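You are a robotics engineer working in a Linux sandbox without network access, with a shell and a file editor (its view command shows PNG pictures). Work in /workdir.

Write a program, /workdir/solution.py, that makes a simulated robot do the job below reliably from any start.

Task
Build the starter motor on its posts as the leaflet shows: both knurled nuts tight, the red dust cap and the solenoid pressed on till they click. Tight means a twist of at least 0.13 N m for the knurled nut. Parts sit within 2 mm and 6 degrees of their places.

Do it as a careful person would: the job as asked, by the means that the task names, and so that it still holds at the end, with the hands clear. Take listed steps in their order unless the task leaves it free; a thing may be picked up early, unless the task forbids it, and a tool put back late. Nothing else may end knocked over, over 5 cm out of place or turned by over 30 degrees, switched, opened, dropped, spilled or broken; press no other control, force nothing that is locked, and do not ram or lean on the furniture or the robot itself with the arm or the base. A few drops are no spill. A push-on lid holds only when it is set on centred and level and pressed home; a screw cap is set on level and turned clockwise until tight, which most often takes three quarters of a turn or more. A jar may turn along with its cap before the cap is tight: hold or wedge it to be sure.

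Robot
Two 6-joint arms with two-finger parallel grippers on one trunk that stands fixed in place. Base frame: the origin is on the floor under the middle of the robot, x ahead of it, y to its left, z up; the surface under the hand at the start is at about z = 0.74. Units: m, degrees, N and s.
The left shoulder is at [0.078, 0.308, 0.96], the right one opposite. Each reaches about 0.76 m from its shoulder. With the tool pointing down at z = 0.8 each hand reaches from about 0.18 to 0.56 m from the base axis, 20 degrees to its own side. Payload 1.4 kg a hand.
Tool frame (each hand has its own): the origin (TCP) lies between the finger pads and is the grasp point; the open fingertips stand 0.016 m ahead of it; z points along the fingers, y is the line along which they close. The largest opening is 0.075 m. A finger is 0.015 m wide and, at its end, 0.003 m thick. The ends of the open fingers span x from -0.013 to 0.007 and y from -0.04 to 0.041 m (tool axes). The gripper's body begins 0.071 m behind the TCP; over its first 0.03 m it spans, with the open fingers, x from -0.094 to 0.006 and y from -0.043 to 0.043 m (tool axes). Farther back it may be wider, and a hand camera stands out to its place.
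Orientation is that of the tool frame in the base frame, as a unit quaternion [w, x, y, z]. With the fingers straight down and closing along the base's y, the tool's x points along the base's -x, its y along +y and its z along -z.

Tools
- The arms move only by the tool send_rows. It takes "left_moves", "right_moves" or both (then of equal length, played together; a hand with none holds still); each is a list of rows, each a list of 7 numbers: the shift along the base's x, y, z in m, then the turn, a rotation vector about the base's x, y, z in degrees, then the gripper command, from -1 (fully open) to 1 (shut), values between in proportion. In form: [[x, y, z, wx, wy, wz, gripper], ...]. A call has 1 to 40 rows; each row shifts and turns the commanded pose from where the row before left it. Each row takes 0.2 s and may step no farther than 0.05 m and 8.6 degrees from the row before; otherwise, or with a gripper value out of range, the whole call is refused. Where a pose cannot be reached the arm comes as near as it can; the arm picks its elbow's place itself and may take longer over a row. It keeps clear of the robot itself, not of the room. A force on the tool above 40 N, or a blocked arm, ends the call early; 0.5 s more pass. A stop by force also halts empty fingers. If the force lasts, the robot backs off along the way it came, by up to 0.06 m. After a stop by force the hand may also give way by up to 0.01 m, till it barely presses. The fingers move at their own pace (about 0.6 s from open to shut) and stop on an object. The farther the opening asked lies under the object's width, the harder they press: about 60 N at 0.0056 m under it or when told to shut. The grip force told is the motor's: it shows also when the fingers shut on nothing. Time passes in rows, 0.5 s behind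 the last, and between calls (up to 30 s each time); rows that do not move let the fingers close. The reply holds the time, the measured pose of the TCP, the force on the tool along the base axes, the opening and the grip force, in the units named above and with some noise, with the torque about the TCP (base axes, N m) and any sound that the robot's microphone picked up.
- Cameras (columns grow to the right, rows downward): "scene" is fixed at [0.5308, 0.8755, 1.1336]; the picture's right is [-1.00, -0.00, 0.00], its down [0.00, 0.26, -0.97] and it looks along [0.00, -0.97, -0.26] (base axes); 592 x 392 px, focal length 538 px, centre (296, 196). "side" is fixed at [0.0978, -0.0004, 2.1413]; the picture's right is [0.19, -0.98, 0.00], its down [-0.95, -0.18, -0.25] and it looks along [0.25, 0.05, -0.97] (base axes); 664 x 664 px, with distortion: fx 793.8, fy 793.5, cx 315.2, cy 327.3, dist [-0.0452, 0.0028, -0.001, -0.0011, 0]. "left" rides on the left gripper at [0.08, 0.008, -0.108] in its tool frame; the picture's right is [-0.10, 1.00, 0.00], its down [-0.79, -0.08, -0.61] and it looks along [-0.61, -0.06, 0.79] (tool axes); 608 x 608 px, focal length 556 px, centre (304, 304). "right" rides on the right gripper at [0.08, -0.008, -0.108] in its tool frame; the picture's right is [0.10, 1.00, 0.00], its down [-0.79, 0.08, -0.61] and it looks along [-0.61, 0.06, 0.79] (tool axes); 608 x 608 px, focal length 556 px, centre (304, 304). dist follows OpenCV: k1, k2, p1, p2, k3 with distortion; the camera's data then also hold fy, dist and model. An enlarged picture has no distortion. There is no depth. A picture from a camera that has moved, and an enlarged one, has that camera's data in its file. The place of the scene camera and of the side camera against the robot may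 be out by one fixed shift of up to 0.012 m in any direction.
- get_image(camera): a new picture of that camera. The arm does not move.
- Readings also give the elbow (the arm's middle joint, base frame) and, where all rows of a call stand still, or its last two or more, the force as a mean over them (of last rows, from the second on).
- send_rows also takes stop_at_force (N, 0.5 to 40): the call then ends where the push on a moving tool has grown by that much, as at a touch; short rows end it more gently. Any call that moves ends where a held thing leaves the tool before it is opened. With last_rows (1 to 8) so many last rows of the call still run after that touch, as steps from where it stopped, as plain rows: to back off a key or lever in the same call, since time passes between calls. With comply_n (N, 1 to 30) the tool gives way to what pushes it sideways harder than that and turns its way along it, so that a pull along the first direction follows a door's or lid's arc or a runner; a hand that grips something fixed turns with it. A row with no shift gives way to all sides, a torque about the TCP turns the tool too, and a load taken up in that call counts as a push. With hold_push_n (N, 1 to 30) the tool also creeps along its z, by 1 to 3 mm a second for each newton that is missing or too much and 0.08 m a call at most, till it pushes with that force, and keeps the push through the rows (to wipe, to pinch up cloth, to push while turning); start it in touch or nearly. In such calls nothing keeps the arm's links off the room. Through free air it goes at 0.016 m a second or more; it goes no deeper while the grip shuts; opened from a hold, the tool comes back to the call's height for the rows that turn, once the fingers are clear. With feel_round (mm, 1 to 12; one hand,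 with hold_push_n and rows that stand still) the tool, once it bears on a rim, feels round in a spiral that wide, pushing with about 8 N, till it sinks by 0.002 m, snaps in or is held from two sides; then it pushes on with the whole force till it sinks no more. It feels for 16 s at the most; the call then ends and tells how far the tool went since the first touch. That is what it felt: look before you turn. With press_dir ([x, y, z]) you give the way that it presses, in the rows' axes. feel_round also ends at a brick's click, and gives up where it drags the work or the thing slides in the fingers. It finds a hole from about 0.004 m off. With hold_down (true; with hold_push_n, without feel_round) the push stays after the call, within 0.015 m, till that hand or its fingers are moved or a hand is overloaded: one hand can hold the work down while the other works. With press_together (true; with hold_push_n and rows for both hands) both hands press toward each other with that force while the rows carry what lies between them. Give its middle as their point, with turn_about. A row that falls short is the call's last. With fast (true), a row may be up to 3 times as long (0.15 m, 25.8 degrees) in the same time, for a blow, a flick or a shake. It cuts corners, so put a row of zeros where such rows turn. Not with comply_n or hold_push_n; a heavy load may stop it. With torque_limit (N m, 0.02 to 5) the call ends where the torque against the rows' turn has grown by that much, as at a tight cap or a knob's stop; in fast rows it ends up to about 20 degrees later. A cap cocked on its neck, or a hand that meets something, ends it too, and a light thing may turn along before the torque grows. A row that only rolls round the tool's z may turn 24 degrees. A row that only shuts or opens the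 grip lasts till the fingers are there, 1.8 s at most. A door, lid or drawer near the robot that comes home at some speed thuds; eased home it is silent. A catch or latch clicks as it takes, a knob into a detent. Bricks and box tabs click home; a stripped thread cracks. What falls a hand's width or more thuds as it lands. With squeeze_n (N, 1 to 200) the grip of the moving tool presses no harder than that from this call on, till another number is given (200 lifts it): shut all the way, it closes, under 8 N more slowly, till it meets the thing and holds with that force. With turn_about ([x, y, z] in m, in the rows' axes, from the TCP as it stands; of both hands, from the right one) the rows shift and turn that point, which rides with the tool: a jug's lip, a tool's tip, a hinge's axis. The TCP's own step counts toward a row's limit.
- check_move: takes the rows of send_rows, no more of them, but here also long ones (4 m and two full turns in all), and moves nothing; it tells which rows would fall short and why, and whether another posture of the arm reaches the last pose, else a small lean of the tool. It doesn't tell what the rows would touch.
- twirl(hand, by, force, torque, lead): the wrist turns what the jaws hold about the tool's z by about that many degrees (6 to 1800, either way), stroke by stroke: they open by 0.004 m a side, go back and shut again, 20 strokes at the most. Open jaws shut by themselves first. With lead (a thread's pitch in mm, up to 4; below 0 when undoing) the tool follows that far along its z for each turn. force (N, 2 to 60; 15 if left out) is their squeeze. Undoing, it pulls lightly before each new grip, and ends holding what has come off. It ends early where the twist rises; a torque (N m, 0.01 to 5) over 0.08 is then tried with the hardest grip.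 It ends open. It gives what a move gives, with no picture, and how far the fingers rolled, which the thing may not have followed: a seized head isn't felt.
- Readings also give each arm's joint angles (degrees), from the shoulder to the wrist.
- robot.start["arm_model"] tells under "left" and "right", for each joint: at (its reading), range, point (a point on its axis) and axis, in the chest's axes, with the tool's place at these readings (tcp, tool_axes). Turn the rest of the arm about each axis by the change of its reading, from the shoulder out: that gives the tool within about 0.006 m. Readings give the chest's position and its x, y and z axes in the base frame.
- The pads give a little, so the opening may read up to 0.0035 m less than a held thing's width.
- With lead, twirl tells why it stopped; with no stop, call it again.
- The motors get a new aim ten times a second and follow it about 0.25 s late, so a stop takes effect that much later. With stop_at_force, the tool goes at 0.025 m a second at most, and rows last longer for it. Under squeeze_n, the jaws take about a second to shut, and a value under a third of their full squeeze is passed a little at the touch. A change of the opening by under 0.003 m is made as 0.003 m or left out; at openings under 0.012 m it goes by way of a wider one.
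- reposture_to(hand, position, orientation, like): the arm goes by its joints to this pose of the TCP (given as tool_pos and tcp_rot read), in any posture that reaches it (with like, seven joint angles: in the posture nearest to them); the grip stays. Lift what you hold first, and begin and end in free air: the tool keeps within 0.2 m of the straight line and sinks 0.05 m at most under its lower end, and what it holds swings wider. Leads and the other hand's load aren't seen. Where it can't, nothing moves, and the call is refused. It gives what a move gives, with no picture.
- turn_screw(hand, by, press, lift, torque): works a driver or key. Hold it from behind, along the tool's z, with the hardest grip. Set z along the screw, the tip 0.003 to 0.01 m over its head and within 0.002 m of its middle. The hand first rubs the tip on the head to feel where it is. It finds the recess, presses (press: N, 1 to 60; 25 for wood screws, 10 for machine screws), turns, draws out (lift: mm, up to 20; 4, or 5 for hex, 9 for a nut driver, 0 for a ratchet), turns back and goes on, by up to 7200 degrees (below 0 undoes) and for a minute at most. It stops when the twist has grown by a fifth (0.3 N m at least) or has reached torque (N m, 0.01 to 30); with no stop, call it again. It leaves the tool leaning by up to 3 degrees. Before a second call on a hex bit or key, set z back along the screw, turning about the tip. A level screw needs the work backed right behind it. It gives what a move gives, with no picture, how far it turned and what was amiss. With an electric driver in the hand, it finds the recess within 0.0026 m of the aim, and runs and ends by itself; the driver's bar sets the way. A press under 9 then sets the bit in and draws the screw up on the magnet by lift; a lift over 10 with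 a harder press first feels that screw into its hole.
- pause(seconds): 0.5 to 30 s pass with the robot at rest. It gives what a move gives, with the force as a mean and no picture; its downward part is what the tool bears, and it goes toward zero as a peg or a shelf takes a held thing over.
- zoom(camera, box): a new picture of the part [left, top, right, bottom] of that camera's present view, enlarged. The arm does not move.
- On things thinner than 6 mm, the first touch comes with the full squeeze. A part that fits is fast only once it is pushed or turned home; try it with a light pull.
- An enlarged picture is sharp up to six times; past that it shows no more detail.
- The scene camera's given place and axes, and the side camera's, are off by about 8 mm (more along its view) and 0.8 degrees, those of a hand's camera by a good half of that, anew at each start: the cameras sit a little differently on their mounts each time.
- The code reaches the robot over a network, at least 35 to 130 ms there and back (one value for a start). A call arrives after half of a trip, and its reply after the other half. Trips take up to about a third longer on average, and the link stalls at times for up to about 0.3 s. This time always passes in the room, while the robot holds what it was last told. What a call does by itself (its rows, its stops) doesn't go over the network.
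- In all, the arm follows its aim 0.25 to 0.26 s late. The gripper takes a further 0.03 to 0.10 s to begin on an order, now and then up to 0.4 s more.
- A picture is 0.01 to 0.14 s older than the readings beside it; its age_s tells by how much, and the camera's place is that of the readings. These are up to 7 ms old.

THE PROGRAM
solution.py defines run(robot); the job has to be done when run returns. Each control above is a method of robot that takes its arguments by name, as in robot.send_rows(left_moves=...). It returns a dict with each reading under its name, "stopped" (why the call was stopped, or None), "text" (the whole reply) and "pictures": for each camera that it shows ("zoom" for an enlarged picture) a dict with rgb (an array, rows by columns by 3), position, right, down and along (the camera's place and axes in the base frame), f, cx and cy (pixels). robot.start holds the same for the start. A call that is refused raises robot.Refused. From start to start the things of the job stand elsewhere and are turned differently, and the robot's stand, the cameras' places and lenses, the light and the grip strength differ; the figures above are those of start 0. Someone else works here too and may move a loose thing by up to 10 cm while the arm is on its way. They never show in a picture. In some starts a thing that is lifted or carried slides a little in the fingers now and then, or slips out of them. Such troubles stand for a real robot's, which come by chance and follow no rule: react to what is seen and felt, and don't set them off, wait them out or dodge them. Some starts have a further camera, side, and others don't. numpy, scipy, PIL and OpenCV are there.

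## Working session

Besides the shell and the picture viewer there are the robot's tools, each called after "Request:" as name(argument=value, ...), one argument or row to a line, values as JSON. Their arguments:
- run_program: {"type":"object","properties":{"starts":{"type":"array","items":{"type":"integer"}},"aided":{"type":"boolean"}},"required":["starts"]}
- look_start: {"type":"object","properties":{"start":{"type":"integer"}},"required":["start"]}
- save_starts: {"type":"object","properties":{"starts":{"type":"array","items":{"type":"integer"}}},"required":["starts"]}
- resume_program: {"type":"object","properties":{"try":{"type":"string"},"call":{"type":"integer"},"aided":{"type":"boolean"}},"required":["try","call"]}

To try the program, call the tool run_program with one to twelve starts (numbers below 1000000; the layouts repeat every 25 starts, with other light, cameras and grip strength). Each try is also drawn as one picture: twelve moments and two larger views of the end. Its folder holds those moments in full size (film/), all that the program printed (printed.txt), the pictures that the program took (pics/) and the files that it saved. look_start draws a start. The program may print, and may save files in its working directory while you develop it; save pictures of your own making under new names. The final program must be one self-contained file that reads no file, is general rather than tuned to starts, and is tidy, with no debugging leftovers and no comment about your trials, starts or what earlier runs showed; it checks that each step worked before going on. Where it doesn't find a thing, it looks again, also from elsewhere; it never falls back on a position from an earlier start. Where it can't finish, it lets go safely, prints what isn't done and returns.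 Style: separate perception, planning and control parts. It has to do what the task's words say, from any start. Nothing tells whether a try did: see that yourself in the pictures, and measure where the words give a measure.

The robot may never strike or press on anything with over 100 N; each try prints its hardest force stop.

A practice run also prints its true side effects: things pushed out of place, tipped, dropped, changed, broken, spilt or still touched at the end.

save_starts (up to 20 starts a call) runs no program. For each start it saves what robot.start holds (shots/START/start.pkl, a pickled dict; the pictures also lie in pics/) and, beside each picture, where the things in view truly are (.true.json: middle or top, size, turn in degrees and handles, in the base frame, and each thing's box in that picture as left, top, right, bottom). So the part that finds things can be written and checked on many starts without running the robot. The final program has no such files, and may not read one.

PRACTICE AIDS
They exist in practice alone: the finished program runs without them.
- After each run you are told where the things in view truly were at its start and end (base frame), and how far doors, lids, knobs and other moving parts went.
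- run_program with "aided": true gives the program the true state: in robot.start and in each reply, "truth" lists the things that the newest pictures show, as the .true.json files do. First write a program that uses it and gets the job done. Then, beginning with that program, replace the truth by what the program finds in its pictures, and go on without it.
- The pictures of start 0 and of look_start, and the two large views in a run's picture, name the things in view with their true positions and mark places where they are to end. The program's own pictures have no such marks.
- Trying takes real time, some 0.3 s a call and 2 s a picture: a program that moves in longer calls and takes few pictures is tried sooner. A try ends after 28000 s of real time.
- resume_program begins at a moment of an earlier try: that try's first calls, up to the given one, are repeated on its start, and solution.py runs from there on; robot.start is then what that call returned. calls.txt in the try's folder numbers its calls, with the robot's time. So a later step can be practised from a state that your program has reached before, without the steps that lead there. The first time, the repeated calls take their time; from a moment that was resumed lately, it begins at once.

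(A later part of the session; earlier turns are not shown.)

```bash
cd /workdir; cat src/j_arms.py dev/devjob.py dev/exp1.py dev/exp3.py dev/layouts.py solution.py
```

```text
from f_calibration import *
from i_routes import *

FRICTION = np.array([0.16, 0.48, 0.36, 0.25, 0.28, 0.22])
STIFFNESS = np.radians([75, 70, 75, 10.5, 10.5, 10.5])
STEP_SCATTER = np.array([0.16, 0.10, 0.11, 0.10, 0.09, 0.08])
BLOCKING_STRAIN = np.array([1.3, 1.8, 2.0, 4.0, 3.5, 3.0])
JOINT_SETS = np.array(list(itertools.product((False, True), repeat=6))[1:])
SHOULDER_JOINT = np.eye(6)[1]


class Stuck(Exception):
    """Something that was tried did not work out."""


class Dropped(Stuck):
    """A part has left the hand."""

    def __init__(self, kind, where):
        super().__init__(f"the {kind.name} has left the hand")
        self.kind, self.where = kind, where


def grip_value(opening):
    return float(np.clip(1 - 2 * opening / FULL_OPENING, -1, 1))


class Arm:
    """One arm: what it was told, what it reads, and what it holds.

    Each joint trails its aim by a bias and by its friction, on the side given by way. The orders sent lie beyond
    the aims by what the joints give under a force: the load's weight, less any push. lash tells on which side of its
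    play the first joint lies. fix takes the calibrated tool pose to the true one as last seen near here. exit lists
    the points through which the tool gets back into free air."""

    def __init__(self, hand, reply):
        self.hand, self.grip, self.load = hand, -1.0, None
        self.q = joint_reading(reply, hand)
        self.aim, self.told, self.way = self.q.copy(), self.q.copy(), np.zeros(6)
        self.bias, self.friction = np.zeros(6), FRICTION.copy()
        self.lash, self.fix, self.push, self.astray, self.exit = 0.0, np.eye(4), 0.0, False, []
        self.free_twists = []
        self.read(reply)

    def read(self, reply, passing=()):
        q = joint_reading(reply, self.hand)
        first = [self.q[0], *(p[0] for p in passing if abs(p[0] - q[0]) > 0.8), q[0]]
        for change in np.diff(first):
            self.lash = float(np.clip(self.lash + change * (abs(change) > 0.04) / USUAL_PLAY, -1, 1))
        self.q, self.width = q, reply[self.hand + "_width"]

    def hold(self, load):
        self.load, self.push, self.bias = load, 0.0, self.bias * (self.weight < 0.3)

    @property
    def weight(self):
        return self.load.kind.grams * 9.81e-3 if self.load else 0.0

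    @property
    def posture(self):
        return Posture(self.hand, self.q, self.lash)

    @property
    def strain(self):
        """By how many degrees each joint is held back from its aim, beyond what is usual."""
        return self.aim - self.q - self.bias - self.way * self.friction

    @property
    def blocked(self):
        return bool((np.abs(self.strain) > BLOCKING_STRAIN).any())

    def learn_trail(self, before):
        """Learns from how the joints have come to rest after a move through free air."""
        surprise = np.clip(self.strain, -0.8, 0.8) * (np.abs(self.q - before) > 0.15)
        self.bias = np.clip(self.bias + 0.3 * surprise, -1.5, 1.5)
        self.friction = np.clip(self.friction + 0.17 * surprise * self.way, 0.5 * FRICTION, 2.2 * FRICTION)

    def give(self, q, force):
        """By how many degrees the joints give way to a force on the middle of what the hand holds."""
        point = apply(arm_chain(self.hand, q)[0], self.load.middle if self.load else EZ * 0.012)
        return np.degrees(force @ jacobian(self.hand, q, point)[:3]) / STIFFNESS

    def order_for(self, aim):
        return aim + self.give(aim, EZ * (self.weight - self.push))

    def slack_aim(self):
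        """An aim that urges the joints on less, so that a jolt leaves the arm where it is."""
        way, self.way = self.way, np.zeros(6)
        return self.aim - way * 0.7 * FRICTION

    def aims_along(self, joints):
        """Aims that take the joints through some angles. Joints that needn't move keep their aims."""
        aim, anchor, aims = self.aim.copy(), self.q.copy(), []
        for q in joints:
            moved = np.abs(q - anchor) > 0.1
            self.way[moved], anchor[moved] = np.sign(q - anchor)[moved], q[moved]
            aim[moved] = (q + self.bias + self.way * self.friction)[moved]
            aims.append(aim.copy())
        return aims

    def aim_after(self, step):
        """The aim for a small step of some joints. A joint that goes on the same way is always urged further."""
        way = np.sign(step)
        change = self.q + step + self.bias + way * self.friction - self.aim
        change = way * np.maximum(way * change, np.maximum(0.6 * np.abs(step), 0.12))
        self.way = np.where(step != 0, way, self.way)
        return self.aim + change


class Rig:
    """Moves the arms, in true coordinates."""

    def __init__(self, robot, calibration):
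        self.robot, self.calibration, self.reply = robot, calibration, robot.start
        self.arms, self.heard = {hand: Arm(hand, robot.start) for hand in HANDS}, ""

    def tool(self, hand):
        arm = self.arms[hand]
        return arm.fix @ self.calibration.tool(arm.posture)

    def joints(self, hand):
        return self.arms[hand].q + self.calibration.offsets(hand, self.arms[hand].q)

    def readings_at(self, hand, joints, lash=0.0):
        return np.array([q - self.calibration.offsets(hand, q, lash) for q in joints])

    def bodies(self, hand):
        """A hand as shapes, with what it holds."""
        arm, tool = self.arms[hand], self.tool(hand)
        held = [(arm.load.kind.shape, tool @ arm.load.T)] if arm.load else []
        return gripper_bodies(tool, arm.width) + held

    def take_reply(self, reply, aims=None):
        self.reply = reply
        for hand, arm in self.arms.items():
            arm.read(reply, (aims or {}).get(hand, ()))

    def rebase(self, hand):
        arm = self.arms[hand]
        arm.told, arm.way, arm.push, arm.astray = arm.q.copy(), np.zeros(6), 0.0, True
        arm.aim = arm.q - arm.give(arm.q, EZ * arm.weight)

    def resync(self, hand):
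        """Gives an arm in free air its order anew, whole, after a move that fell short left that order in doubt."""
        arm = self.arms[hand]
        arm.aim, arm.way = arm.q.copy(), np.zeros(6)
        order = arm.order_for(arm.aim)
        tool = arm_chain(hand, order, AS_READ)[0]
        try:
            self.take_reply(self.robot.reposture_to(hand=hand, position=tool[:3, 3].tolist(), like=np.insert(order, 2, 0).tolist(),
                                                    orientation=np.roll(Rotation.from_matrix(tool[:3, :3]).as_quat(), 1).tolist()))
            arm.told, arm.bias, arm.astray = order, np.zeros(6), False
        except self.robot.Refused:
            arm.aim = arm.told - arm.give(arm.q, EZ * arm.weight)

    def play(self, aims, pace=1.0, rest=0, free=False, grip=None, **options):
        """Takes the arms through their lists of aims together.

        rest is the number of still rows after the move, and grip their grip; free says that nothing is touched."""
        before = {hand: self.arms[hand].q for hand in aims}
        rows = {}
        for hand, corners in aims.items():
            arm = self.arms[hand]
            tools, orders = [arm_chain(hand, arm.told)[0]], [arm.order_for(aim) for aim in corners]
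            for a, b in zip([arm.told, *orders], orders):
                tools += joint_steps(hand, a, b, 0.048 * pace, 8.4 * pace)[1]
            tools = inv(ARM_STANDS[hand]) @ np.array(tools)
            rows[hand] = [[*(b[:3, 3] - a[:3, 3]).tolist(), *np.degrees(rotvec(b[:3, :3] @ a[:3, :3].T)).tolist(), arm.grip]
                          for a, b in zip(tools, tools[1:])]
            arm.aim, arm.told = corners[-1], orders[-1]
        count = max(map(len, rows.values())) + rest
        for hand in rows:
            self.arms[hand].grip = self.arms[hand].grip if grip is None else grip
            rows[hand] += [[0.0] * 6 + [self.arms[hand].grip]] * (count - len(rows[hand]))
        for first in range(0, count, 40):
            reply = self.robot.send_rows(**{hand + "_moves": rows[hand][first:first + 40] for hand in rows}, **options)
            trouble = reply["stopped"] or ("out of reach" in reply["text"] and "a pose was out of reach")
            self.heard += reply.get("heard") or ""
            self.take_reply(reply, aims if trouble or first + 40 >= count else None)
            for hand, arm in self.arms.items():
                lost = arm.load if arm.load and arm.width < max(0.35 * arm.load.width, arm.load.width - 9 * MM) else None
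                if lost or (hand in aims and arm.load and "left the tool" in str(trouble)):
                    lost, arm.load = arm.load, None
                    self.rebase(hand)
                    raise Dropped(lost.kind, apply(self.tool(hand), lost.middle))
            if trouble:
                for hand in aims:
                    self.rebase(hand)
                note("stopped", text=[line for line in reply["text"].split("\n") if "stopped" in line or "out of reach" in line])
                raise Stuck("a move was cut short")
        for hand in aims if free else ():
            if not self.arms[hand].blocked:
                self.arms[hand].learn_trail(before[hand])

    def travel(self, paths, pace=1.0):
        """Follows paths of true joint angles through free air."""
        for hand in paths:
            self.arms[hand].fix, self.arms[hand].exit = np.eye(4), []
            if self.arms[hand].astray:
                self.resync(hand)
        self.play({hand: self.arms[hand].aims_along(self.readings_at(hand, path)) for hand, path in paths.items()}, pace, rest=2, free=True)

    def motor_angles(self, hand, tools):
        """The readings at which the tool is at some true poses."""
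        arm = self.arms[hand]
        joints = solve_joints(hand, inv(arm.fix) @ np.array(tools))[0]
        lash = np.clip(arm.lash + (joints[-1, 0] - self.joints(hand)[0]) / USUAL_PLAY, -1, 1)
        return np.clip(self.readings_at(hand, joints, lash), JOINT_LOW - 1, JOINT_HIGH + 1)

    def follow(self, hand, tools, **options):
        self.play({hand: self.arms[hand].aims_along(self.motor_angles(hand, tools))}, **options)

    def go_straight(self, hand, goal, stride=0.02, **options):
        """Moves the tool along a line, by a stride a row."""
        start = self.tool(hand)
        distance, angle = gap(start, goal)
        shares = np.linspace(0, 1, int(max(distance / stride, angle / 6)) + 2)[1:]
        self.follow(hand, [blend(start, goal, s) for s in shares], **options)

    def step_joints(self, hand, step, **options):
        self.play({hand: [self.arms[hand].aim_after(step)]}, **options)

    def miss(self, hand, goal, point, tolerances):
        """How far a point of the tool is from where a goal pose has it, and the tool's turn, in tolerances."""
        tool = self.tool(hand)
        return motion_between(tool, goal, apply(tool, point)) / in_metres(tolerances)

    def is_within(self, hand, goal, point, tolerances):
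        x, y, z, *turns = self.miss(hand, goal, point, tolerances)
        return max(math.hypot(x, y), abs(z), np.linalg.norm(turns)) < 1

    def settle(self, hand, goal, point, tolerances, tries=5):
        """Brings the tool to a pose within tolerances (mm and degrees, base axes), moving as few joints as it can."""
        for _ in range(tries):
            if self.is_within(hand, goal, point, tolerances):
                return True
            arm = self.arms[hand]
            rates = jacobian(hand, self.joints(hand), apply(self.calibration.tool(arm.posture), point))
            step = surest_step(rates / in_metres(tolerances)[:, None], self.miss(hand, goal, point, tolerances), arm.way)
            self.step_joints(hand, step, rest=1 + int(np.abs(step).max() > 0.6), free=True)
            if arm.blocked:
                note("blocked", strain=arm.strain)
                raise Stuck("the hand has met something")
        return self.is_within(hand, goal, point, tolerances)

    def set_opening(self, hand, opening):
        self.arms[hand].grip = grip_value(opening)
        self.play({hand: [self.arms[hand].aim]})

    def let_go(self, hand, opening):
        arm = self.arms[hand]
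        arm.hold(None)
        arm.grip = grip_value(opening)
        self.play({hand: [arm.slack_aim()]}, rest=1)

    def shut(self, hand, squeeze):
        self.play({hand: [self.arms[hand].slack_aim()]}, rest=1, grip=1.0, squeeze_n=squeeze)


def in_metres(tolerances):
    return np.r_[np.array(tolerances[:3]) * MM, np.radians(tolerances[3:])]


def surest_step(rates, miss, way):
    """The step of the joints that is likeliest to end near the goal, given how each joint that moves will scatter."""
    options = []
    for joints in JOINT_SETS:
        used, step = rates[:, joints], np.zeros(6)
        step[joints] = np.linalg.solve(used.T @ used + 0.3 * np.eye(joints.sum()), used.T @ miss)
        scatter = rates * joints * (STEP_SCATTER + 0.04 * (step * way <= 0) + 0.04 * np.abs(step))
        spread, left = scatter @ scatter.T + 0.25 * np.eye(6), miss - rates @ step
        if np.abs(step[joints]).min() > 0.06 or joints.all():
            options.append((left @ np.linalg.solve(spread, left) + np.linalg.slogdet(spread)[1], step))
    return min(options, key=lambda option: option[0])[1]
"""The job with notes and overlay pictures, for practice runs."""
import sys,os,time,pickle,traceback
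for p in ('src','dev','tools'): sys.path.insert(0,'/workdir/'+p)
from p_job import *
import devnote
from montage import montage
np.set_printoptions(precision=2,suppress=True,linewidth=200)
LOG=open('notes.txt','w')
def devlog(*w): print(*w,file=LOG,flush=True)
def draw(v,items,occ):
    im=(255*(v.rgb[:,:,::-1]/255.)**.75).astype(np.uint8).copy()
    for (sh,T),col in zip(items,((0,255,0),(255,0,255),(0,255,255))):
        P=seen_edges(sh,T,v,occ+[b for b in items if b[0] is not sh],most=1500)[0]
        for u in v.project(apply(T,P)): cv2.circle(im,(int((u[0]-.5)*16),int((u[1]-.5)*16)),10,col,-1,cv2.LINE_AA,4)
    return im
class DevJob(Job):
    count=0
    def __init__(self,robot):
        super().__init__(robot); devnote.HOOK[0]=self.note
    def note(self,tag,views=(),shapes=(),**kw):
        self.count+=1; out=[]
        for k,x in kw.items():
            if k=='fit': out.append('score %s n %s'%(x.scores,x.counts.astype(int)))
            elif k in('moved','miss','sd'): out.append('%s %s'%(k,np.r_[x[:3]/MM,np.degrees(x[3:])]))
            else: out.append('%s %s'%(k,x))
        devlog('%3d %.1f'%(self.count,self.rig.reply['t']),tag,*out)
        if views:
            os.makedirs('n',exist_ok=True)
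            ims=[draw(v,[(sh,Ts[i]) for sh,Ts in shapes],[]) for i,v in enumerate(views)]
            cv2.imwrite('n/%03d_%s.jpg'%(self.count,tag.replace(' ','_')),np.hstack(ims),[1,88])
            dump(self,'n/%03d.pkl'%self.count,views=list(views),shapes=[Ts for _,Ts in shapes])
BYNAME={k.name:k for k in KINDS}; BYNAME['starter armature']=ARMATURE
def from_truth(job,truth):
    for t in truth:
        k=BYNAME.get(t['name'])
        if k is None: continue
        R=turn(EZ,t['yaw']+(90 if k in(BRACKET,CARRIER) else 45 if k is BRUSH_PLATE else 0)); job.world.loose.append(Thing(k,pose(R,np.array(t['centre'])-R@k.shape.middle)))
    if True:
        w=job.world; w.fixtures=[(k.shape,w.bench@pose(None,p)) for k,p in zip(HOLDERS,((.1305,-.0802,0),(.122,.1188,0)))]
        w.loose+=[Thing(CAP,pose(None,(.279,.04,.7395))),Thing(SOLENOID,resting_pose(SOLENOID,np.array([.635,-.19,.7395]),'lying',180))]
import copyreg
def kind_named(n): return BYNAME[n]
copyreg.pickle(Kind,lambda k:(kind_named,(k.name,)))
def unpack_view(d,jpg):
    v=View.__new__(View); v.__dict__=d; v.rgb=cv2.imdecode(jpg,1); v.store={}; v.hands=[]; v.__dict__.setdefault('balance',None); return v
copyreg.pickle(View,lambda v:(unpack_view,({k:x for k,x in v.__dict__.items() if k not in('rgb','store','hands')},cv2.imencode('.jpg',np.ascontiguousarray(v.rgb),[1,96,cv2.IMWRITE_JPEG_SAMPLING_FACTOR,cv2.IMWRITE_JPEG_SAMPLING_FACTOR_444])[1])))
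def dump(job,name,**more):
    w=job.world; sh=w._shape; w._shape=(-1,None)
    pickle.dump(dict(world=w,arms=job.rig.arms,cal=job.calibration.__dict__,lenses={h:View(np.zeros((608,608,3),np.uint8),v.f,v.centre,v.camera) for h,v in job.sight.lenses.items()},reply={k:v for k,v in job.rig.reply.items() if k!='pictures'},count=job.count,**more),open(name,'wb')); w._shape=sh
def restore(name,robot=None):
    d=pickle.load(open(name,'rb')); job=DevJob.__new__(DevJob); job.robot=robot; job.count=d['count']
    job.calibration=Calibration.__new__(Calibration); job.calibration.__dict__=d['cal']; job.calibration.adopt(job.calibration.state)
    job.rig=Rig.__new__(Rig); job.rig.__dict__.update(robot=robot,calibration=job.calibration,reply=d['reply'],arms=d['arms'],heard='')
    job.world=d['world']; job.sight=Sight.__new__(Sight); job.sight.__dict__.update(robot=robot,rig=job.rig,calibration=job.calibration,lenses=d['lenses'],world=job.world)
    job.mover=Mover(job.rig,job.calibration,job.world); devnote.HOOK[0]=job.note
    job.world.__dict__.setdefault('leaflet',None); job.world.__dict__.setdefault('unseen',[])
    for a in job.rig.arms.values(): a.__dict__.setdefault('exit',[]); a.__dict__.setdefault('free_twists',[])
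    for v in d.get('views',()): v.hands=job.sight.hands(v.posture.hand)
    job.saved=d; return job
class Counting:
    """wraps the robot, counts calls"""
    def __init__(s,robot,n=0): s._r=robot; s.start=robot.start; s.Refused=robot.Refused; s.n=n; s.real=0; s.log=[]; s.job=None
    def __getattr__(s,k):
        f=getattr(s._r,k)
        def g(**kw):
            t=time.time(); r=f(**kw); s.n+=1; s.real+=time.time()-t; s.last=r
            s.log.append(dict(n=s.n,real=time.time()-t,call=k,kw=kw,reply={a:b for a,b in r.items() if a not in('pictures','truth')},postures=s.job and {h:a.posture for h,a in s.job.rig.arms.items()},aims=s.job and {h:(a.aim.copy(),a.way.copy()) for h,a in s.job.rig.arms.items()}))
            return r
        return g
def drive(robot,state,first,last,patch=None):
    """state: None (from the start) or a run folder whose s{first}.pkl is restored"""
    t0=time.time(); robot=Counting(robot)
    if state: job=restore(f'/workdir/runs/{state}/s{first}.pkl',robot); robot.n=job.saved['call']
    else: job=DevJob(robot)
    robot.job=job
    if patch and state: patch(job)
    if state:
        job.rig.take_reply(robot.start)
        for h in HANDS: job.rig.resync(h)
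    try:
        if not state: job.calibrate(); from_truth(job,robot.start['truth']); patch and patch(job)
        for i in range(first,last+1):
            dump(job,f's{i}.pkl',call=robot.n); devlog('STEP',i,'call',robot.n,'real %.0f in calls %.0f'%(time.time()-t0,robot.real))
            if i<last: job.build(STEPS[i])
    except Exception:
        devlog(traceback.format_exc()); dump(job,'crash.pkl',call=robot.n)
    pickle.dump(robot.log,open('log.pkl','wb'))
import glob,json
def views_of_run(run,cal):
    """all hand-camera pictures of a run (not resumed) with poses by a calibration"""
    d='/workdir/runs/'+run; L=pickle.load(open(d+'/log.pkl','rb')); files=[f for f in sorted(glob.glob(d+'/pics/*.png')) if '/000_' not in f]; out=[]; last=None
    for e in L:
        if e['call'] in('get_image','zoom'):
            f=files.pop(0); j=json.load(open(f[:-4]+'.json')); h=e['kw']['camera']
            if h not in HANDS: continue
            p=e.get('postures',{}).get(h) or Posture(h,joint_reading(last,h),0)
            v=View(cv2.imread(f)[:,:,::-1].copy(),j['f'],(j['cx'],j['cy']),cal.camera(p)); v.posture=p; v.width=last[h+'_width']; v.file=f; out.append(v)
        elif 'left_width' in e['reply']: last=e['reply']
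    return out
from devjob import *
def strip(job):
    nut=[t for t in job.world.built if t.kind is NUT][1]
    T=Tightening(job,STEPS[14],nut); T.approach()
    for sq in (30,45,60):
        T.take_hold(sq); note('squeeze',sq=sq)
        for k in (1,2,2,2,2): T.turn(k)
        T.let_go(True)
        if 'crack' in job.rig.heard: break
def build(self,step):
    Job.build(self,step)
    if step is STEPS[14]:
        far,near=self.world.built[-2:]
        for st,nut,tight in ((STEPS[13],far,False),(step,near,True),(STEPS[13],far,True)):
            try: Tightening(self,st,nut).run(tight)
            except Stuck:
                devlog(traceback.format_exc())
                for h in HANDS:
                    self.rig.let_go(h,NUT_OPENING); self.mover.back_out(h)
    if step.kind is SOLENOID: dump(self,'done.pkl',call=self.robot.n); strip(self)
DevJob.build=build
def patch(job):
    for t in job.world.loose:
        if t.kind is SPRING: t.T=shifted(t.T,EZ*.0007)
        if t.kind is SOLENOID: t.T=np.load('/workdir/scratch/sol.npy')
    job.world.built[-1].T=seat_pose(STEPS[12])
from devjob import *
def collect(robot):
    t0=time.time(); robot=Counting(robot); job=DevJob(robot); robot.job=job; views=[]
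    pic=job.sight.picture
    def keep(*a,**k):
        v=pic(*a,**k); views.append(v); return v
    job.sight.picture=keep
    try:
        job.calibrate(); devlog('cal real %.0f in calls %.0f'%(time.time()-t0,robot.real))
        job.world.fixtures=[(Shape([box(-300,450,-500,500,100,130,"black")]),job.world.bench)]
        for hand in HANDS[::-1]:
            job.mover.park(other(hand))
            for x,y in ((.26,.09),(.45,.11),(.64,.09),(.64,.29),(.45,.3),(.26,.3)):
                p=np.array([x,.015+y*SIDE[hand],.75])
                ok=job.mover.look_from(hand,p[None],(.34,.38,.42,.47),lambda l: 3*np.abs(l[:,2]/np.linalg.norm(l,axis=1)+.87)+8*np.abs(np.linalg.norm(l,axis=1)-.38))
                v=job.sight.picture(hand); devlog(hand,p,ok,v.eye,v.camera[:3,2],job.rig.reply['t'])
        devlog('real %.0f in calls %.0f'%(time.time()-t0,robot.real))
    except Exception: devlog(traceback.format_exc())
    job.world.fixtures=[]
    dump(job,'survey.pkl',views=views,call=robot.n)
import sys,json,glob,pickle,time
sys.path.insert(0,'/workdir/src'); sys.path.insert(0,'/workdir/scratch'); sys.path.insert(0,'/workdir/dev')
from h_grasps import *
np.set_printoptions(precision=3,suppress=True,linewidth=170)
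BYNAME={k.name:k for k in KINDS}; BYNAME['starter armature']=ARMATURE
def truth(s):
    T={}
    for f in sorted(glob.glob(f'/workdir/shots/{s}/pics/*.true.json')):
        for t in json.load(open(f))['things']: T[(t['name'],tuple(t['centre']))]=t
    return list(T.values())
def rough_world(s,rng):
    import t_house
    try: H=pickle.load(open(f'/workdir/scratch/house_{s}.pkl','rb'))
    except OSError:
        st=pickle.load(open(f'/workdir/shots/{s}/start.pkl','rb')); v=t_house.mkview(st['pictures']['scene']); c,q=t_house.board_middle(v); f,C=t_house.find(v,c); H=(f.T,c); pickle.dump(H,open(f'/workdir/scratch/house_{s}.pkl','wb'))
    w=World(pose(p=[*H[0][:2,3],0.752])); w.board=H[1][:2]
    for t in truth(s):
        k=BYNAME.get(t['name'])
        if k is None: continue
        R=turn(heading(rng.uniform(0,360)),t['tilt'])@turn(EZ,t['yaw']); th=Thing(k,pose(R,np.array(t['centre'])-R@k.shape.middle))
        if t['tilt']==0 or t['tilt']>70:
            z=t['foot_top_z'][0]
        w.loose.append(th)
    return w
import sys
sys.path.insert(0,'/workdir/dev')
def run(robot):
    if robot.start['t']>1:
        from exp1 import drive,patch
        drive(robot,'034_start87',13,18,patch)
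    else:
        from exp3 import collect
        collect(robot)
```

```bash
cd /workdir; cat src/h_grasps.py src/i_routes.py
```

```text
from g_world import *

SPIN_STEP = 15
TYPICAL_SQUEEZE_COST = 0.3


def leaning_tool(azimuth, tilt):
    """Tool axes with the fingers leaning from straight down toward a heading, closing level."""
    z = heading(azimuth) * math.sin(math.radians(tilt)) - EZ * math.cos(math.radians(tilt))
    y = heading(azimuth + 90)
    return np.column_stack([cross(y, z), y, z])


def pad_contact(tool, hold):
    """Length (mm) and middle height of the line along which the pads touch a hold, allowing for a small miss."""
    heights = np.arange(hold.z0 + 0.25, hold.z1, 0.5)
    lengths = []
    for miss in (-1.5, 1.5, 0):
        x, _, z = (apply(inv(tool), np.c_[0 * heights + hold.at[0] + miss, 0 * heights, heights] * MM) / MM).T
        front, back = (np.interp(z, FINGER_SECTIONS[::-1, 0], FINGER_SECTIONS[::-1, k]) for k in (1, 2))
        touching = (np.abs(z) < 16) & (x < front) & (x > np.maximum(back, -12))
        lengths.append(0.5 * touching.sum())
    return min(lengths), heights[touching].mean() if touching.any() else 0.0


def aims_on(kind, hold):
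    """Tilts of the tool, points of its pads (mm from their middle, and from their tips) and heights to put those at."""
    span = hold.z1 - hold.z0
    heights = np.arange(hold.z0 - 4, hold.z1 + 6, 1.5) if span < 15 else np.linspace(hold.z0 + 4, hold.z1 - 4, 6)
    yield from itertools.product(range(-130, 141, 10), [(0, 5)] + [(0, 13)] * (span > 11), heights)
    if kind is PLANET:
        yield from itertools.product(range(-45, -9, 5), [(-4.8, 0)], [hold.z1 - 2.5])


def grips_on(kind, hold):
    """Tool poses at a hold, before any turn about the part's axis, with cost, height of the contact, tilt, and
    whether only the corners of the fingers hold."""
    least = min(1.2 if kind is PLANET else 3.5 if kind.grams > 12 else 2.5, hold.z1 - hold.z0 - 0.8)
    for tilt, (aside, depth), h in aims_on(kind, hold):
        R = leaning_tool(0, tilt)
        tool = pose(R, (np.r_[hold.at, h] - R @ [aside, 0, 16 - depth]) * MM)
        length, height = pad_contact(tool, hold)
        if length >= least:
            cost = (1 + kind.grams / 140) * (2 / length - 0.08) + 0.15 * (depth < 10)
            yield tool, cost + 0.4 * bool(hold.at[1] and not hold.turns), height * MM, tilt, depth == 0


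class Grips:
    """Ways to hold a kind of part: tool poses in its frame. Those of one group differ only by its symmetry."""

    def __init__(self, rows):
        self.tools, self.group, self.cost, self.width, self.contact, self.tilt, self.shallow = map(np.array, zip(*rows))
        self.groups = self.group.max() + 1


def spins(turns):
    return np.array([pose(turn(EZ, a)) for a in turns.tolist()])


@functools.lru_cache(None)
def grips_of(kind):
    rows, group, itself = [], 0, Obstacles([(kind.shape, np.eye(4))])
    flip = pose(turn(EX, 180), EZ * kind.height)
    for hold in kind.holds:
        turns, width = np.array(hold.turns or range(0, 360, SPIN_STEP)), hold.width * MM
        turned, classes = spins(turns), turns % kind.period if kind.period else 0 * turns
        for tool, cost, height, *style in grips_on(kind, hold):
            tools = turned @ tool
            free = itself.clearance(tools if kind.period else tools[:1], width + 2 * MM, width + 4 * MM, enough=MM) > 0.3 * MM
            for same in set(np.where(free, classes, -1).tolist()) - {-1}:
                members = tools[free & (classes == same)]
                rows += [(T, group, cost, width, height, *style) for T in members]
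                rows += [(flip @ T, group, cost, width, kind.height - height, *style) for T in members if kind.flips]
                group += 1
    return Grips(rows)


class Load(Thing):
    """A part in a hand: its pose in the tool frame, and the grip that it was taken with."""

    def __init__(self, kind, T, grips, index):
        super().__init__(kind, T)
        self.width, self.style = grips.width[index], (grips.contact[index], grips.tilt[index], grips.shallow[index])

    def grips(self):
        """The grip as it is now, in all the turns that the part's symmetry allows."""
        tools = spins(np.arange(0, 360, self.kind.period or SPIN_STEP)) @ inv(self.T)
        if self.kind.flips:
            tools = np.concatenate([tools, pose(turn(EX, 180), EZ * self.kind.height) @ tools])
        return Grips([(T, 0, 0.0, self.width, *self.style) for T in tools])


def raised(tools, by):
    tools = np.array(tools)
    tools[..., :3, 3] += by
    return tools


def raised_along(tool, shifts):
    return raised(np.tile(tool, (len(shifts), 1, 1)), shifts)


def reach_cost(hand, tools):
    """How awkward tool poses are for an arm; infinite where it can't take them."""
    q, margin = solve_joints(hand, tools)
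    cost = 2.0 / np.maximum(margin, 1) + 0.3 * (np.abs(q[:, 4] - 90) / 60) ** 2 + 0.1 * (q[:, 5] / 100) ** 2
    cost += (np.maximum(55 - q[:, 2], 0) / 16) ** 2
    room = trunk_gap(hand, tools)
    return np.where((margin > 4.5) & (room > 3 * MM), cost + 0.5 * (room < 18 * MM), np.inf)


# How the hand comes to a part or leaves it: the grip used, how far above the pose the part is let go, the opening,
# the straight way of the open hand into free air, and that of the hand with the part once it has lifted it free.
Access = namedtuple("Access", "cost index lift opening way carry")


class Site:
    """A pose of a part, and what each grip costs there. The costs are guesses until they have been checked."""

    def __init__(self, world, thing, T, step=None, grips=None):
        self.world, self.thing, self.T, self.step = world, thing, T, step
        self.grips = grips or grips_of(thing.kind)
        self.others = Obstacles(world.bodies(without=thing) + [(MOUNT, np.eye(4))])
        self.all = Obstacles(self.others.bodies + [(thing.kind.shape, T)])
        self.lifts = np.unique(np.linspace(0, step.slide if step else 0, 8).round()) * MM
        if thing.kind is PLANET and step:
            self.lifts = self.lifts[-1:]
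        self.tools = T @ self.grips.tools
        self.checked = {}
        self.costs = {hand: self.guess(hand) for hand in HANDS}

    def guess(self, hand):
        tools, kind = self.tools, self.thing.kind
        cost = np.full(len(tools), np.inf)
        least, most = self.step.tilts if self.step else ANY_TILT
        rows = np.flatnonzero((np.abs(tools[:, 2, 1]) < 0.55) & (tools[:, 2, 2] < 0.2)
                              & (self.grips.tilt >= least) & (self.grips.tilt <= most))
        if self.step and kind is PLANET:
            rows = rows[self.grips.shallow[rows]]
        elif kind is PLANET:
            rows = rows[~self.grips.shallow[rows] | self.can_touch_down(tools[rows])]
        cost[rows] = reach_cost(hand, tools[rows]) * (1 + self.grips.shallow[rows])
        rows = np.flatnonzero(np.isfinite(cost))
        cost[rows] += 0.5 * reach_cost(hand, raised(tools[rows], EZ * self.headroom()))
        above_ground = ground_clearance(self.world, tools[rows], self.grips.width[rows] + 10 * MM)
        cost[rows] += np.where(above_ground > 1.4 * MM, 2 * MM / np.maximum(above_ground, MM) - 0.05, np.inf)
        lever = np.abs(self.grips.contact - kind.height / 2) * math.hypot(*self.T[:2, 2])
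        return cost + 1.5 * np.abs(tools[:, 2, 1]) + lever * kind.grams * 0.12 + TYPICAL_SQUEEZE_COST

    def can_touch_down(self, tools):
        """Whether the fingertips can be set on the ground round a part that lies flat, with nothing else touching."""
        world, middle = self.world, apply(self.T, self.thing.kind.shape.middle)
        level = world.ground(middle)
        if abs(self.T[2, 2]) < 0.99 or middle[2] - level > 8 * MM or not len(tools):
            return np.zeros(len(tools), bool)
        points = transformed(tools, gripper_points(np.full(len(tools), 30 * MM)))
        sink = points[..., 2].min(1) - level
        heights = points[..., 2] - sink[:, None]
        free = (heights > world.ground(points, 7 * MM) - 0.1 * MM) & ((heights > level + MM) | (world.ground(points, -3 * MM) >= level))
        return free.all(1) & (self.others.clearance(raised(tools, -np.outer(sink, EZ)), 16 * MM, 30 * MM, enough=3 * MM) > 2 * MM)

    def headroom(self):
        """How far the part has to rise to come free."""
        if self.step is None:
            return 10 * MM if self.thing.kind.stands or self.T[2, 2] < 0.9 else 40 * MM
        return (self.step.gates[0][0] - self.step.seat[2] + 12) * MM

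    def best_of_groups(self, hand):
        best = np.full(self.grips.groups, np.inf)
        np.minimum.at(best, self.grips.group, self.costs[hand])
        return best

    def check(self, hand, group):
        """The best access with a grip of a group, or None where checking it has made it dearer."""
        rows = np.flatnonzero((self.grips.group == group) & np.isfinite(self.costs[hand]))
        rows = rows[np.argsort(self.costs[hand][rows])]
        if (hand, rows[0]) in self.checked:
            return self.checked[hand, rows[0]]
        rows = np.array([k for k in rows[:8] if (hand, k) not in self.checked])
        widths = self.grips.width[rows]
        least = 0.7 * MM if self.step else 2.5 * MM
        margins = (2.0, 4.0) if self.step else (5.0, 9.0)
        best = {}
        for lift, margin in itertools.product(self.lifts[::-1], margins):
            live = np.array([(lift, margin) == (self.lifts[-1], margins[0]) or k in best for k in rows])
            openings = np.minimum(widths[live] + 2 * margin * MM, FULL_OPENING)
            room = self.others.clearance(raised(self.tools[rows[live]], EZ * lift), widths[live], openings, enough=8 * MM)
            for k, opening, space in zip(rows[live], openings, room):
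                cost = least / max(space, 1e-4) * 1.5 + 1.2 * lift / max(self.lifts[-1], 15 * MM) + 0.1 * (margin == margins[0])
                if space > least and (k not in best or cost < best[k][0]):
                    best[k] = cost, lift, opening
        for k in rows:
            ways = self.ways_out(hand, k, *best[k][1:]) if k in best else None
            self.costs[hand][k] += np.inf if ways is None else best[k][0] - TYPICAL_SQUEEZE_COST
            self.checked[hand, k] = None if ways is None else Access(self.costs[hand][k], k, *best[k][1:], *ways)
        return None

    def ways_out(self, hand, index, lift, opening):
        """The ways into free air of the open hand and of the hand with the part, or None."""
        tool, width, shape = self.tools[index], self.grips.width[index], self.thing.kind.shape
        way = way_out(hand, raised(tool, EZ * lift), opening, self.all)
        rising = raised_along(tool, np.outer(np.linspace(lift, self.headroom(), 6)[1:], EZ))
        if way is None or self.others.clearance(rising, width, width, enough=2 * MM).min() < 0.8 * MM:
            return None
        carry = way_out(hand, rising[-1], width, self.others, (shape, inv(self.grips.tools[index])))
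        return None if carry is None else (way, carry)


def way_out(hand, tool, opening, obstacles, load=None):
    """The shortest straight way that takes a hand into free air: up, back along its fingers, or aslant."""
    closing, back = tool[:3, 1], -tool[:3, 2]
    lengths = np.array([4, 10, 18, 28, 40, 55, 70, 85, 100, 120, 140, 160]) * MM
    aside = unit(cross(closing, EZ))
    for direction in [unit(EZ - closing[2] * closing), back, unit(back + EZ)] + [unit(EZ + k * aside) for k in (1, -1)]:
        tools = raised_along(tool, np.outer(lengths, direction))
        room = obstacles.clearance(tools, opening, opening, load)
        good = np.minimum.accumulate(room) > (2.5 if load else 0.7) * MM
        good &= np.minimum.accumulate(solve_joints(hand, tools)[1]) > 3
        good &= (np.minimum.accumulate(room[::-1])[::-1] > 11 * MM) & (lengths > 25 * MM)
        if good.any():
            return direction * lengths[good.argmax()]
    return None


class InHand:
    """The start of a route for a part that a hand holds already."""

    def __init__(self, hand, load):
        self.hand, self.thing, self.grips = hand, load, load.grips()

    def best_of_groups(self, hand):
        return np.array([0.0 if hand == self.hand else np.inf])

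    def check(self, hand, group):
        return True


Transfer = namedtuple("Transfer", "cost hand source target take give")


def transfer_costs(source, target):
    style = np.zeros(source.grips.groups)
    style[source.grips.group] = source.grips.cost
    return np.array([style + source.best_of_groups(hand) + target.best_of_groups(hand) for hand in HANDS])


def best_transfer(source, target, at_most=np.inf):
    """The cheapest way to carry a part from one site to another in one grip."""
    while True:
        costs = transfer_costs(source, target)
        side, group = np.unravel_index(costs.argmin(), costs.shape)
        if not costs[side, group] < at_most:
            return None
        give = target.check(HANDS[side], group)
        take = give and source.check(HANDS[side], group)
        if take:
            return Transfer(costs[side, group], HANDS[side], source, target, take, give)
from h_grasps import *

REGRIP_COST = 2.5
PATH_MARGIN, ARM_MARGIN = 22 * MM, 22 * MM
STROKE_STEP, NUT_OPENING, NUT_GRIP_LOW, NUT_HEADROOM = 5, 30 * MM, 164 * MM, 35 * MM


def resting_pose(kind, spot, attitude, azimuth):
    """A part standing on a spot, or lying there on its side."""
    R = turn(EZ, azimuth) @ (np.eye(3) if attitude == "standing" else turn(EY, kind.lying_tilt))
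    T = pose(R, spot - R @ kind.shape.middle)
    return shifted(T, EZ * (spot[2] - apply(T, kind.shape.skin)[:, 2].min()))


def staging_spots(world, thing):
    """Free spots on the board to set a part down on: one near each shoulder and one between them."""
    cells = np.stack(np.meshgrid(np.arange(-0.15, 0.15, 0.015), np.arange(-0.27, 0.28, 0.015)), -1).reshape(-1, 2)
    spots = np.c_[world.board + cells @ world.bench[:2, :2].T, np.full(len(cells), world.board_top)]
    size = thing.kind.shape.radius
    spots = spots[world.on_board(spots, -size - 8 * MM)]
    room = np.full(len(spots), 0.09)
    for shape, T in world.bodies(without=thing):
        centres = apply(T, shape.patches()[0][:, 0])
        room = np.minimum(room, np.linalg.norm(spots[:, None, :2] - centres[:, :2], axis=2).min(1) - size - 6 * MM)
    spots, room = spots[room > 10 * MM], room[room > 10 * MM]
    reaches = [np.linalg.norm(spots[:, :2] - SHOULDER[:2] * [1, SIDE[hand]], axis=1) for hand in HANDS]
    wants = [np.abs(reaches[0] - 0.3), np.abs(reaches[1] - 0.3), np.maximum(*reaches)]
    return [spots[k] for k in {int(np.argmin(want - 1.5 * room)) for want in wants if len(spots)}]


def staging_poses(world, thing, lying):
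    kind, poses = thing.kind, []
    for spot in staging_spots(world, thing):
        if kind.stands:
            poses += [resting_pose(kind, spot, "standing", a) for a in range(0, kind.period or 1, 30)]
        if kind.lying_tilt and lying:
            poses += [resting_pose(kind, spot, "lying", a) for a in range(0, 360, 45)]
    return poses


def best_route(routes):
    """The first transfer of the cheapest of some routes, each a list of pairs of sites, and that route's cost."""
    settled = {}

    def cost(route):
        return sum(REGRIP_COST + (guesses[leg] if leg not in settled else settled[leg].cost if settled[leg] else np.inf)
                   for leg in route)

    guesses = {leg: transfer_costs(*leg).min() for leg in {leg for route in routes for leg in route}}
    while routes:
        route = min(routes, key=cost)
        open_legs = [leg for leg in route if leg not in settled]
        if not np.isfinite(cost(route)):
            break
        if not open_legs:
            return settled[route[0]], cost(route)
        settled[open_legs[-1]] = best_transfer(*open_legs[-1])
    return None, np.inf


def next_transfer(world, here, step, direct=True):
    """The next move of a part toward its seat, straight there or to a spot where it can be gripped better, and the
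    cost of the whole route."""
    thing, held = here.thing, isinstance(here, InHand)
    there = Site(world, thing, world.seat(step), step)
    routes = [[(here, Site(world, thing, there.T, step, here.grips) if held else there)]] * direct
    transfer, cost = best_route(routes)
    if cost < (5 if held else 3) * REGRIP_COST:
        return transfer, cost
    stages = [Site(world, thing, T) for T in staging_poses(world, thing, held or here.T[2, 2] < 0.6 or not thing.kind.stands)]
    standing = [site for site in stages if site.T[2, 2] > 0.9]
    for stage in stages:
        first = here, Site(world, thing, stage.T, grips=here.grips) if held else stage
        routes.append([first, (stage, there)])
        routes += [[first, (stage, second), (second, there)] for second in standing if stage not in standing]
    return best_route(routes)


def joint_steps(hand, a, b, reach, degrees):
    """Joint angles from a (left out) to b, in steps that move the tool by no more than reach and degrees."""
    count = 1
    while True:
        joints = np.linspace(a, b, count + 1)
        tools = [arm_chain(hand, q)[0] for q in joints]
        worst = max(max(d / reach, angle / degrees) for d, angle in map(gap, tools, tools[1:]))
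        if worst <= 1:
            return joints[1:], tools[1:]
        count = max(count + 1, int(count * worst))


class Traveller:
    """An arm as the path planner sees it: its opening, what it holds, and the balls that cover the other arm."""

    def __init__(self, world, hand, width, load, other):
        self.world, self.hand, self.width, self.load, self.other = world, hand, width, load, other
        self.obstacles = Obstacles(world.bodies() + [(MOUNT, np.eye(4))])

    def room(self, tools):
        room = np.minimum(self.obstacles.clearance(tools, self.width, self.width, self.load, PATH_MARGIN),
                          ground_clearance(self.world, tools, self.width))
        room = np.minimum(room, trunk_gap(self.hand, tools) + 10 * MM)
        if self.load:
            points = transformed(tools @ self.load[1], self.load[0].skin[::15])
            room = np.minimum(room, (points[..., 2] - self.world.ground(points, 10 * MM)).min(1))
        return room

    def arm_gap(self, q):
        balls = arm_balls(self.hand, q)
        if self.load:
            middle = apply(arm_chain(self.hand, q)[0] @ self.load[1], self.load[0].middle)
            balls = np.vstack([balls[0], middle]), np.r_[balls[1], self.load[0].radius]
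        return ball_gap(balls, self.other)

    def margin_of(self, corners):
        """The share of the wanted distance that a path keeps; less is wanted toward ends that are tight themselves."""
        steps = [joint_steps(self.hand, a, b, 0.018, 6) for a, b in zip(corners, corners[1:])]
        joints = np.vstack([corners[:1]] + [joints for joints, _ in steps])
        tools = np.array([arm_chain(self.hand, corners[0])[0]] + [tool for _, tools in steps for tool in tools])
        way = np.r_[0, np.cumsum(np.linalg.norm(np.diff(tools[:, :3, 3], axis=0), axis=1))]

        def kept(values, margin):
            eased = np.minimum(values[0] + 0.15 * way, values[-1] + 0.15 * (way[-1] - way)) - 3 * MM
            return np.where(values < eased, values / margin, 1).min()

        share = kept(self.room(tools), PATH_MARGIN)
        return min(share, kept(np.array([self.arm_gap(q) for q in joints]), ARM_MARGIN)) if share > 0.3 else share

    def lifted(self, q, by):
        """The joints with the hand higher up: straight up where the arm reaches, else swung up from the shoulder."""
        above, margin = solve_joints(self.hand, raised(arm_chain(self.hand, q)[0], EZ * by))
        return above[0] if margin[0] > 4 else np.maximum(q - np.eye(6)[1] * by / (7 * MM), JOINT_LOW + 4)

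    def path(self, start, goal):
        """Corners of a clear path in the joints, without the start, and the pace for it; None if none is found."""
        heights = (0, 0.04, 0.08, 0.13, 0.19, 0.26)
        options = []
        for up, down, swing in itertools.product(heights, heights, (0, 15, 35)):
            corners = [start] + [self.lifted(start, up)] * (up > 0) + [self.lifted(goal, down)] * (down > 0) + [goal]
            if swing:
                k = 1 + (up > 0)
                middle = (corners[k - 1] + corners[k]) / 2 + np.array([0, -1, 0.4, 0, 0, 0]) * swing
                corners.insert(k, np.clip(middle, JOINT_LOW + 4, JOINT_HIGH - 4))
            options.append(np.array(corners))
        options.sort(key=lambda corners: np.abs(np.diff(corners, axis=0) * [1, 1.3, 1, 0.7, 0.7, 0.7]).max(1).sum())
        best, most = None, 0.35
        for corners in options:
            share = self.margin_of(corners)
            if share > 0.99:
                return corners[1:], 1.0
            if share > most + 0.05:
                best, most = (corners[1:], 0.5), share
        return best


def stroke_options(obstacles, axis, hand, tilt):
    """Tool poses all round a nut's axis, counterclockwise and twice over, and their costs for a hand."""
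    R = leaning_tool(0, tilt)
    tool = pose(R, -R @ [-1.5, 0, 12] * MM)
    tool = raised(tool, EZ * (NUT_GRIP_LOW - apply(tool, gripper_points(np.array([18 * MM]))[0])[:, 2].min()))
    tools = raised(spins(np.arange(0, 720, STROKE_STEP)) @ tool, axis)
    costs = reach_cost(hand, tools)
    usable = costs < 2.5
    usable[usable] = obstacles.clearance(tools[usable], 18 * MM, NUT_OPENING, enough=3 * MM) > 1.5 * MM
    usable[1:] &= np.abs(np.diff(solve_joints(hand, tools)[0], axis=0)).max(1) < 4 * STROKE_STEP
    return tools, np.where(usable, costs, np.inf)


def best_stroke(world, axis, nut):
    """The hand and the clockwise tool poses of the best stroke round a nut's axis, and the pose to come in at."""
    options, obstacles = [], Obstacles(world.bodies(without=nut))
    for hand, tilt in itertools.product(HANDS, (0, 10, 20, 30, 40)):
        tools, costs = stroke_options(obstacles, axis, hand, tilt)
        headroom = np.minimum(solve_joints(hand, raised(tools, EZ * NUT_HEADROOM))[1], 15)
        for first in np.flatnonzero(np.isfinite(costs[:len(costs) // 2])):
            count = np.r_[np.isfinite(costs[first:first + 220 // STROKE_STEP + 1]), False].argmin()
            rows = np.arange(first, first + count)[::-1]
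            if count * STROKE_STEP > 40 and headroom[rows].max() > 5:
                options.append((count * STROKE_STEP - 1.2 * tilt - 30 * costs[rows].mean(), hand, tools[rows], headroom[rows].argmax()))
    return max(options, key=lambda option: option[0])[1:] if options else None


def looking_tools(mount, distances):
    """Tool poses that put the origin in the free part of the hand camera's picture, and the lines of sight."""
    sight = mount[:3, :3] @ unit([0, -0.22, 1])
    tools, lines = [], []
    for elevation, azimuth in itertools.product((20, 30, 40, 50, 60, 70, 80), range(-180, 180, 15)):
        line = heading(azimuth) * math.cos(math.radians(elevation)) - EZ * math.sin(math.radians(elevation))
        R = frame_from(line, -heading(azimuth)) @ frame_from(sight, EX).T
        for roll, distance in itertools.product(range(-100, 101, 20), distances):
            rolled = turn(line, roll) @ R
            tools.append(pose(rolled, -line * distance - rolled @ mount[:3, 3]))
            lines.append(line * distance)
    return np.array(tools), np.array(lines)


def best_viewpoint(traveller, choices, points, occluders, preference, start):
    """Joints from which a hand's camera sees some points well. preference gives a cost to each line of sight."""
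    tools, lines = choices
    target = points.mean(0)
    tools = raised(tools, target)
    joints = solve_joints(traveller.hand, tools)[0]
    costs = reach_cost(traveller.hand, tools) + preference(lines) + np.abs(joints - start).max(1) / 250
    best, best_cost = None, np.inf
    order = np.argsort(costs)[:np.isfinite(costs).sum()]
    for batch in np.array_split(order, len(order) // 40 + 1):
        if not len(batch) or costs[batch[0]] > best_cost:
            break
        for k in batch[traveller.room(tools[batch]) >= PATH_MARGIN]:
            if costs[k] < best_cost and traveller.arm_gap(joints[k]) > ARM_MARGIN + 10 * MM:
                cost = costs[k] + 3 * hidden(target - lines[k], points, occluders).mean()
                if cost < best_cost:
                    best, best_cost = joints[k], cost
    return best
```

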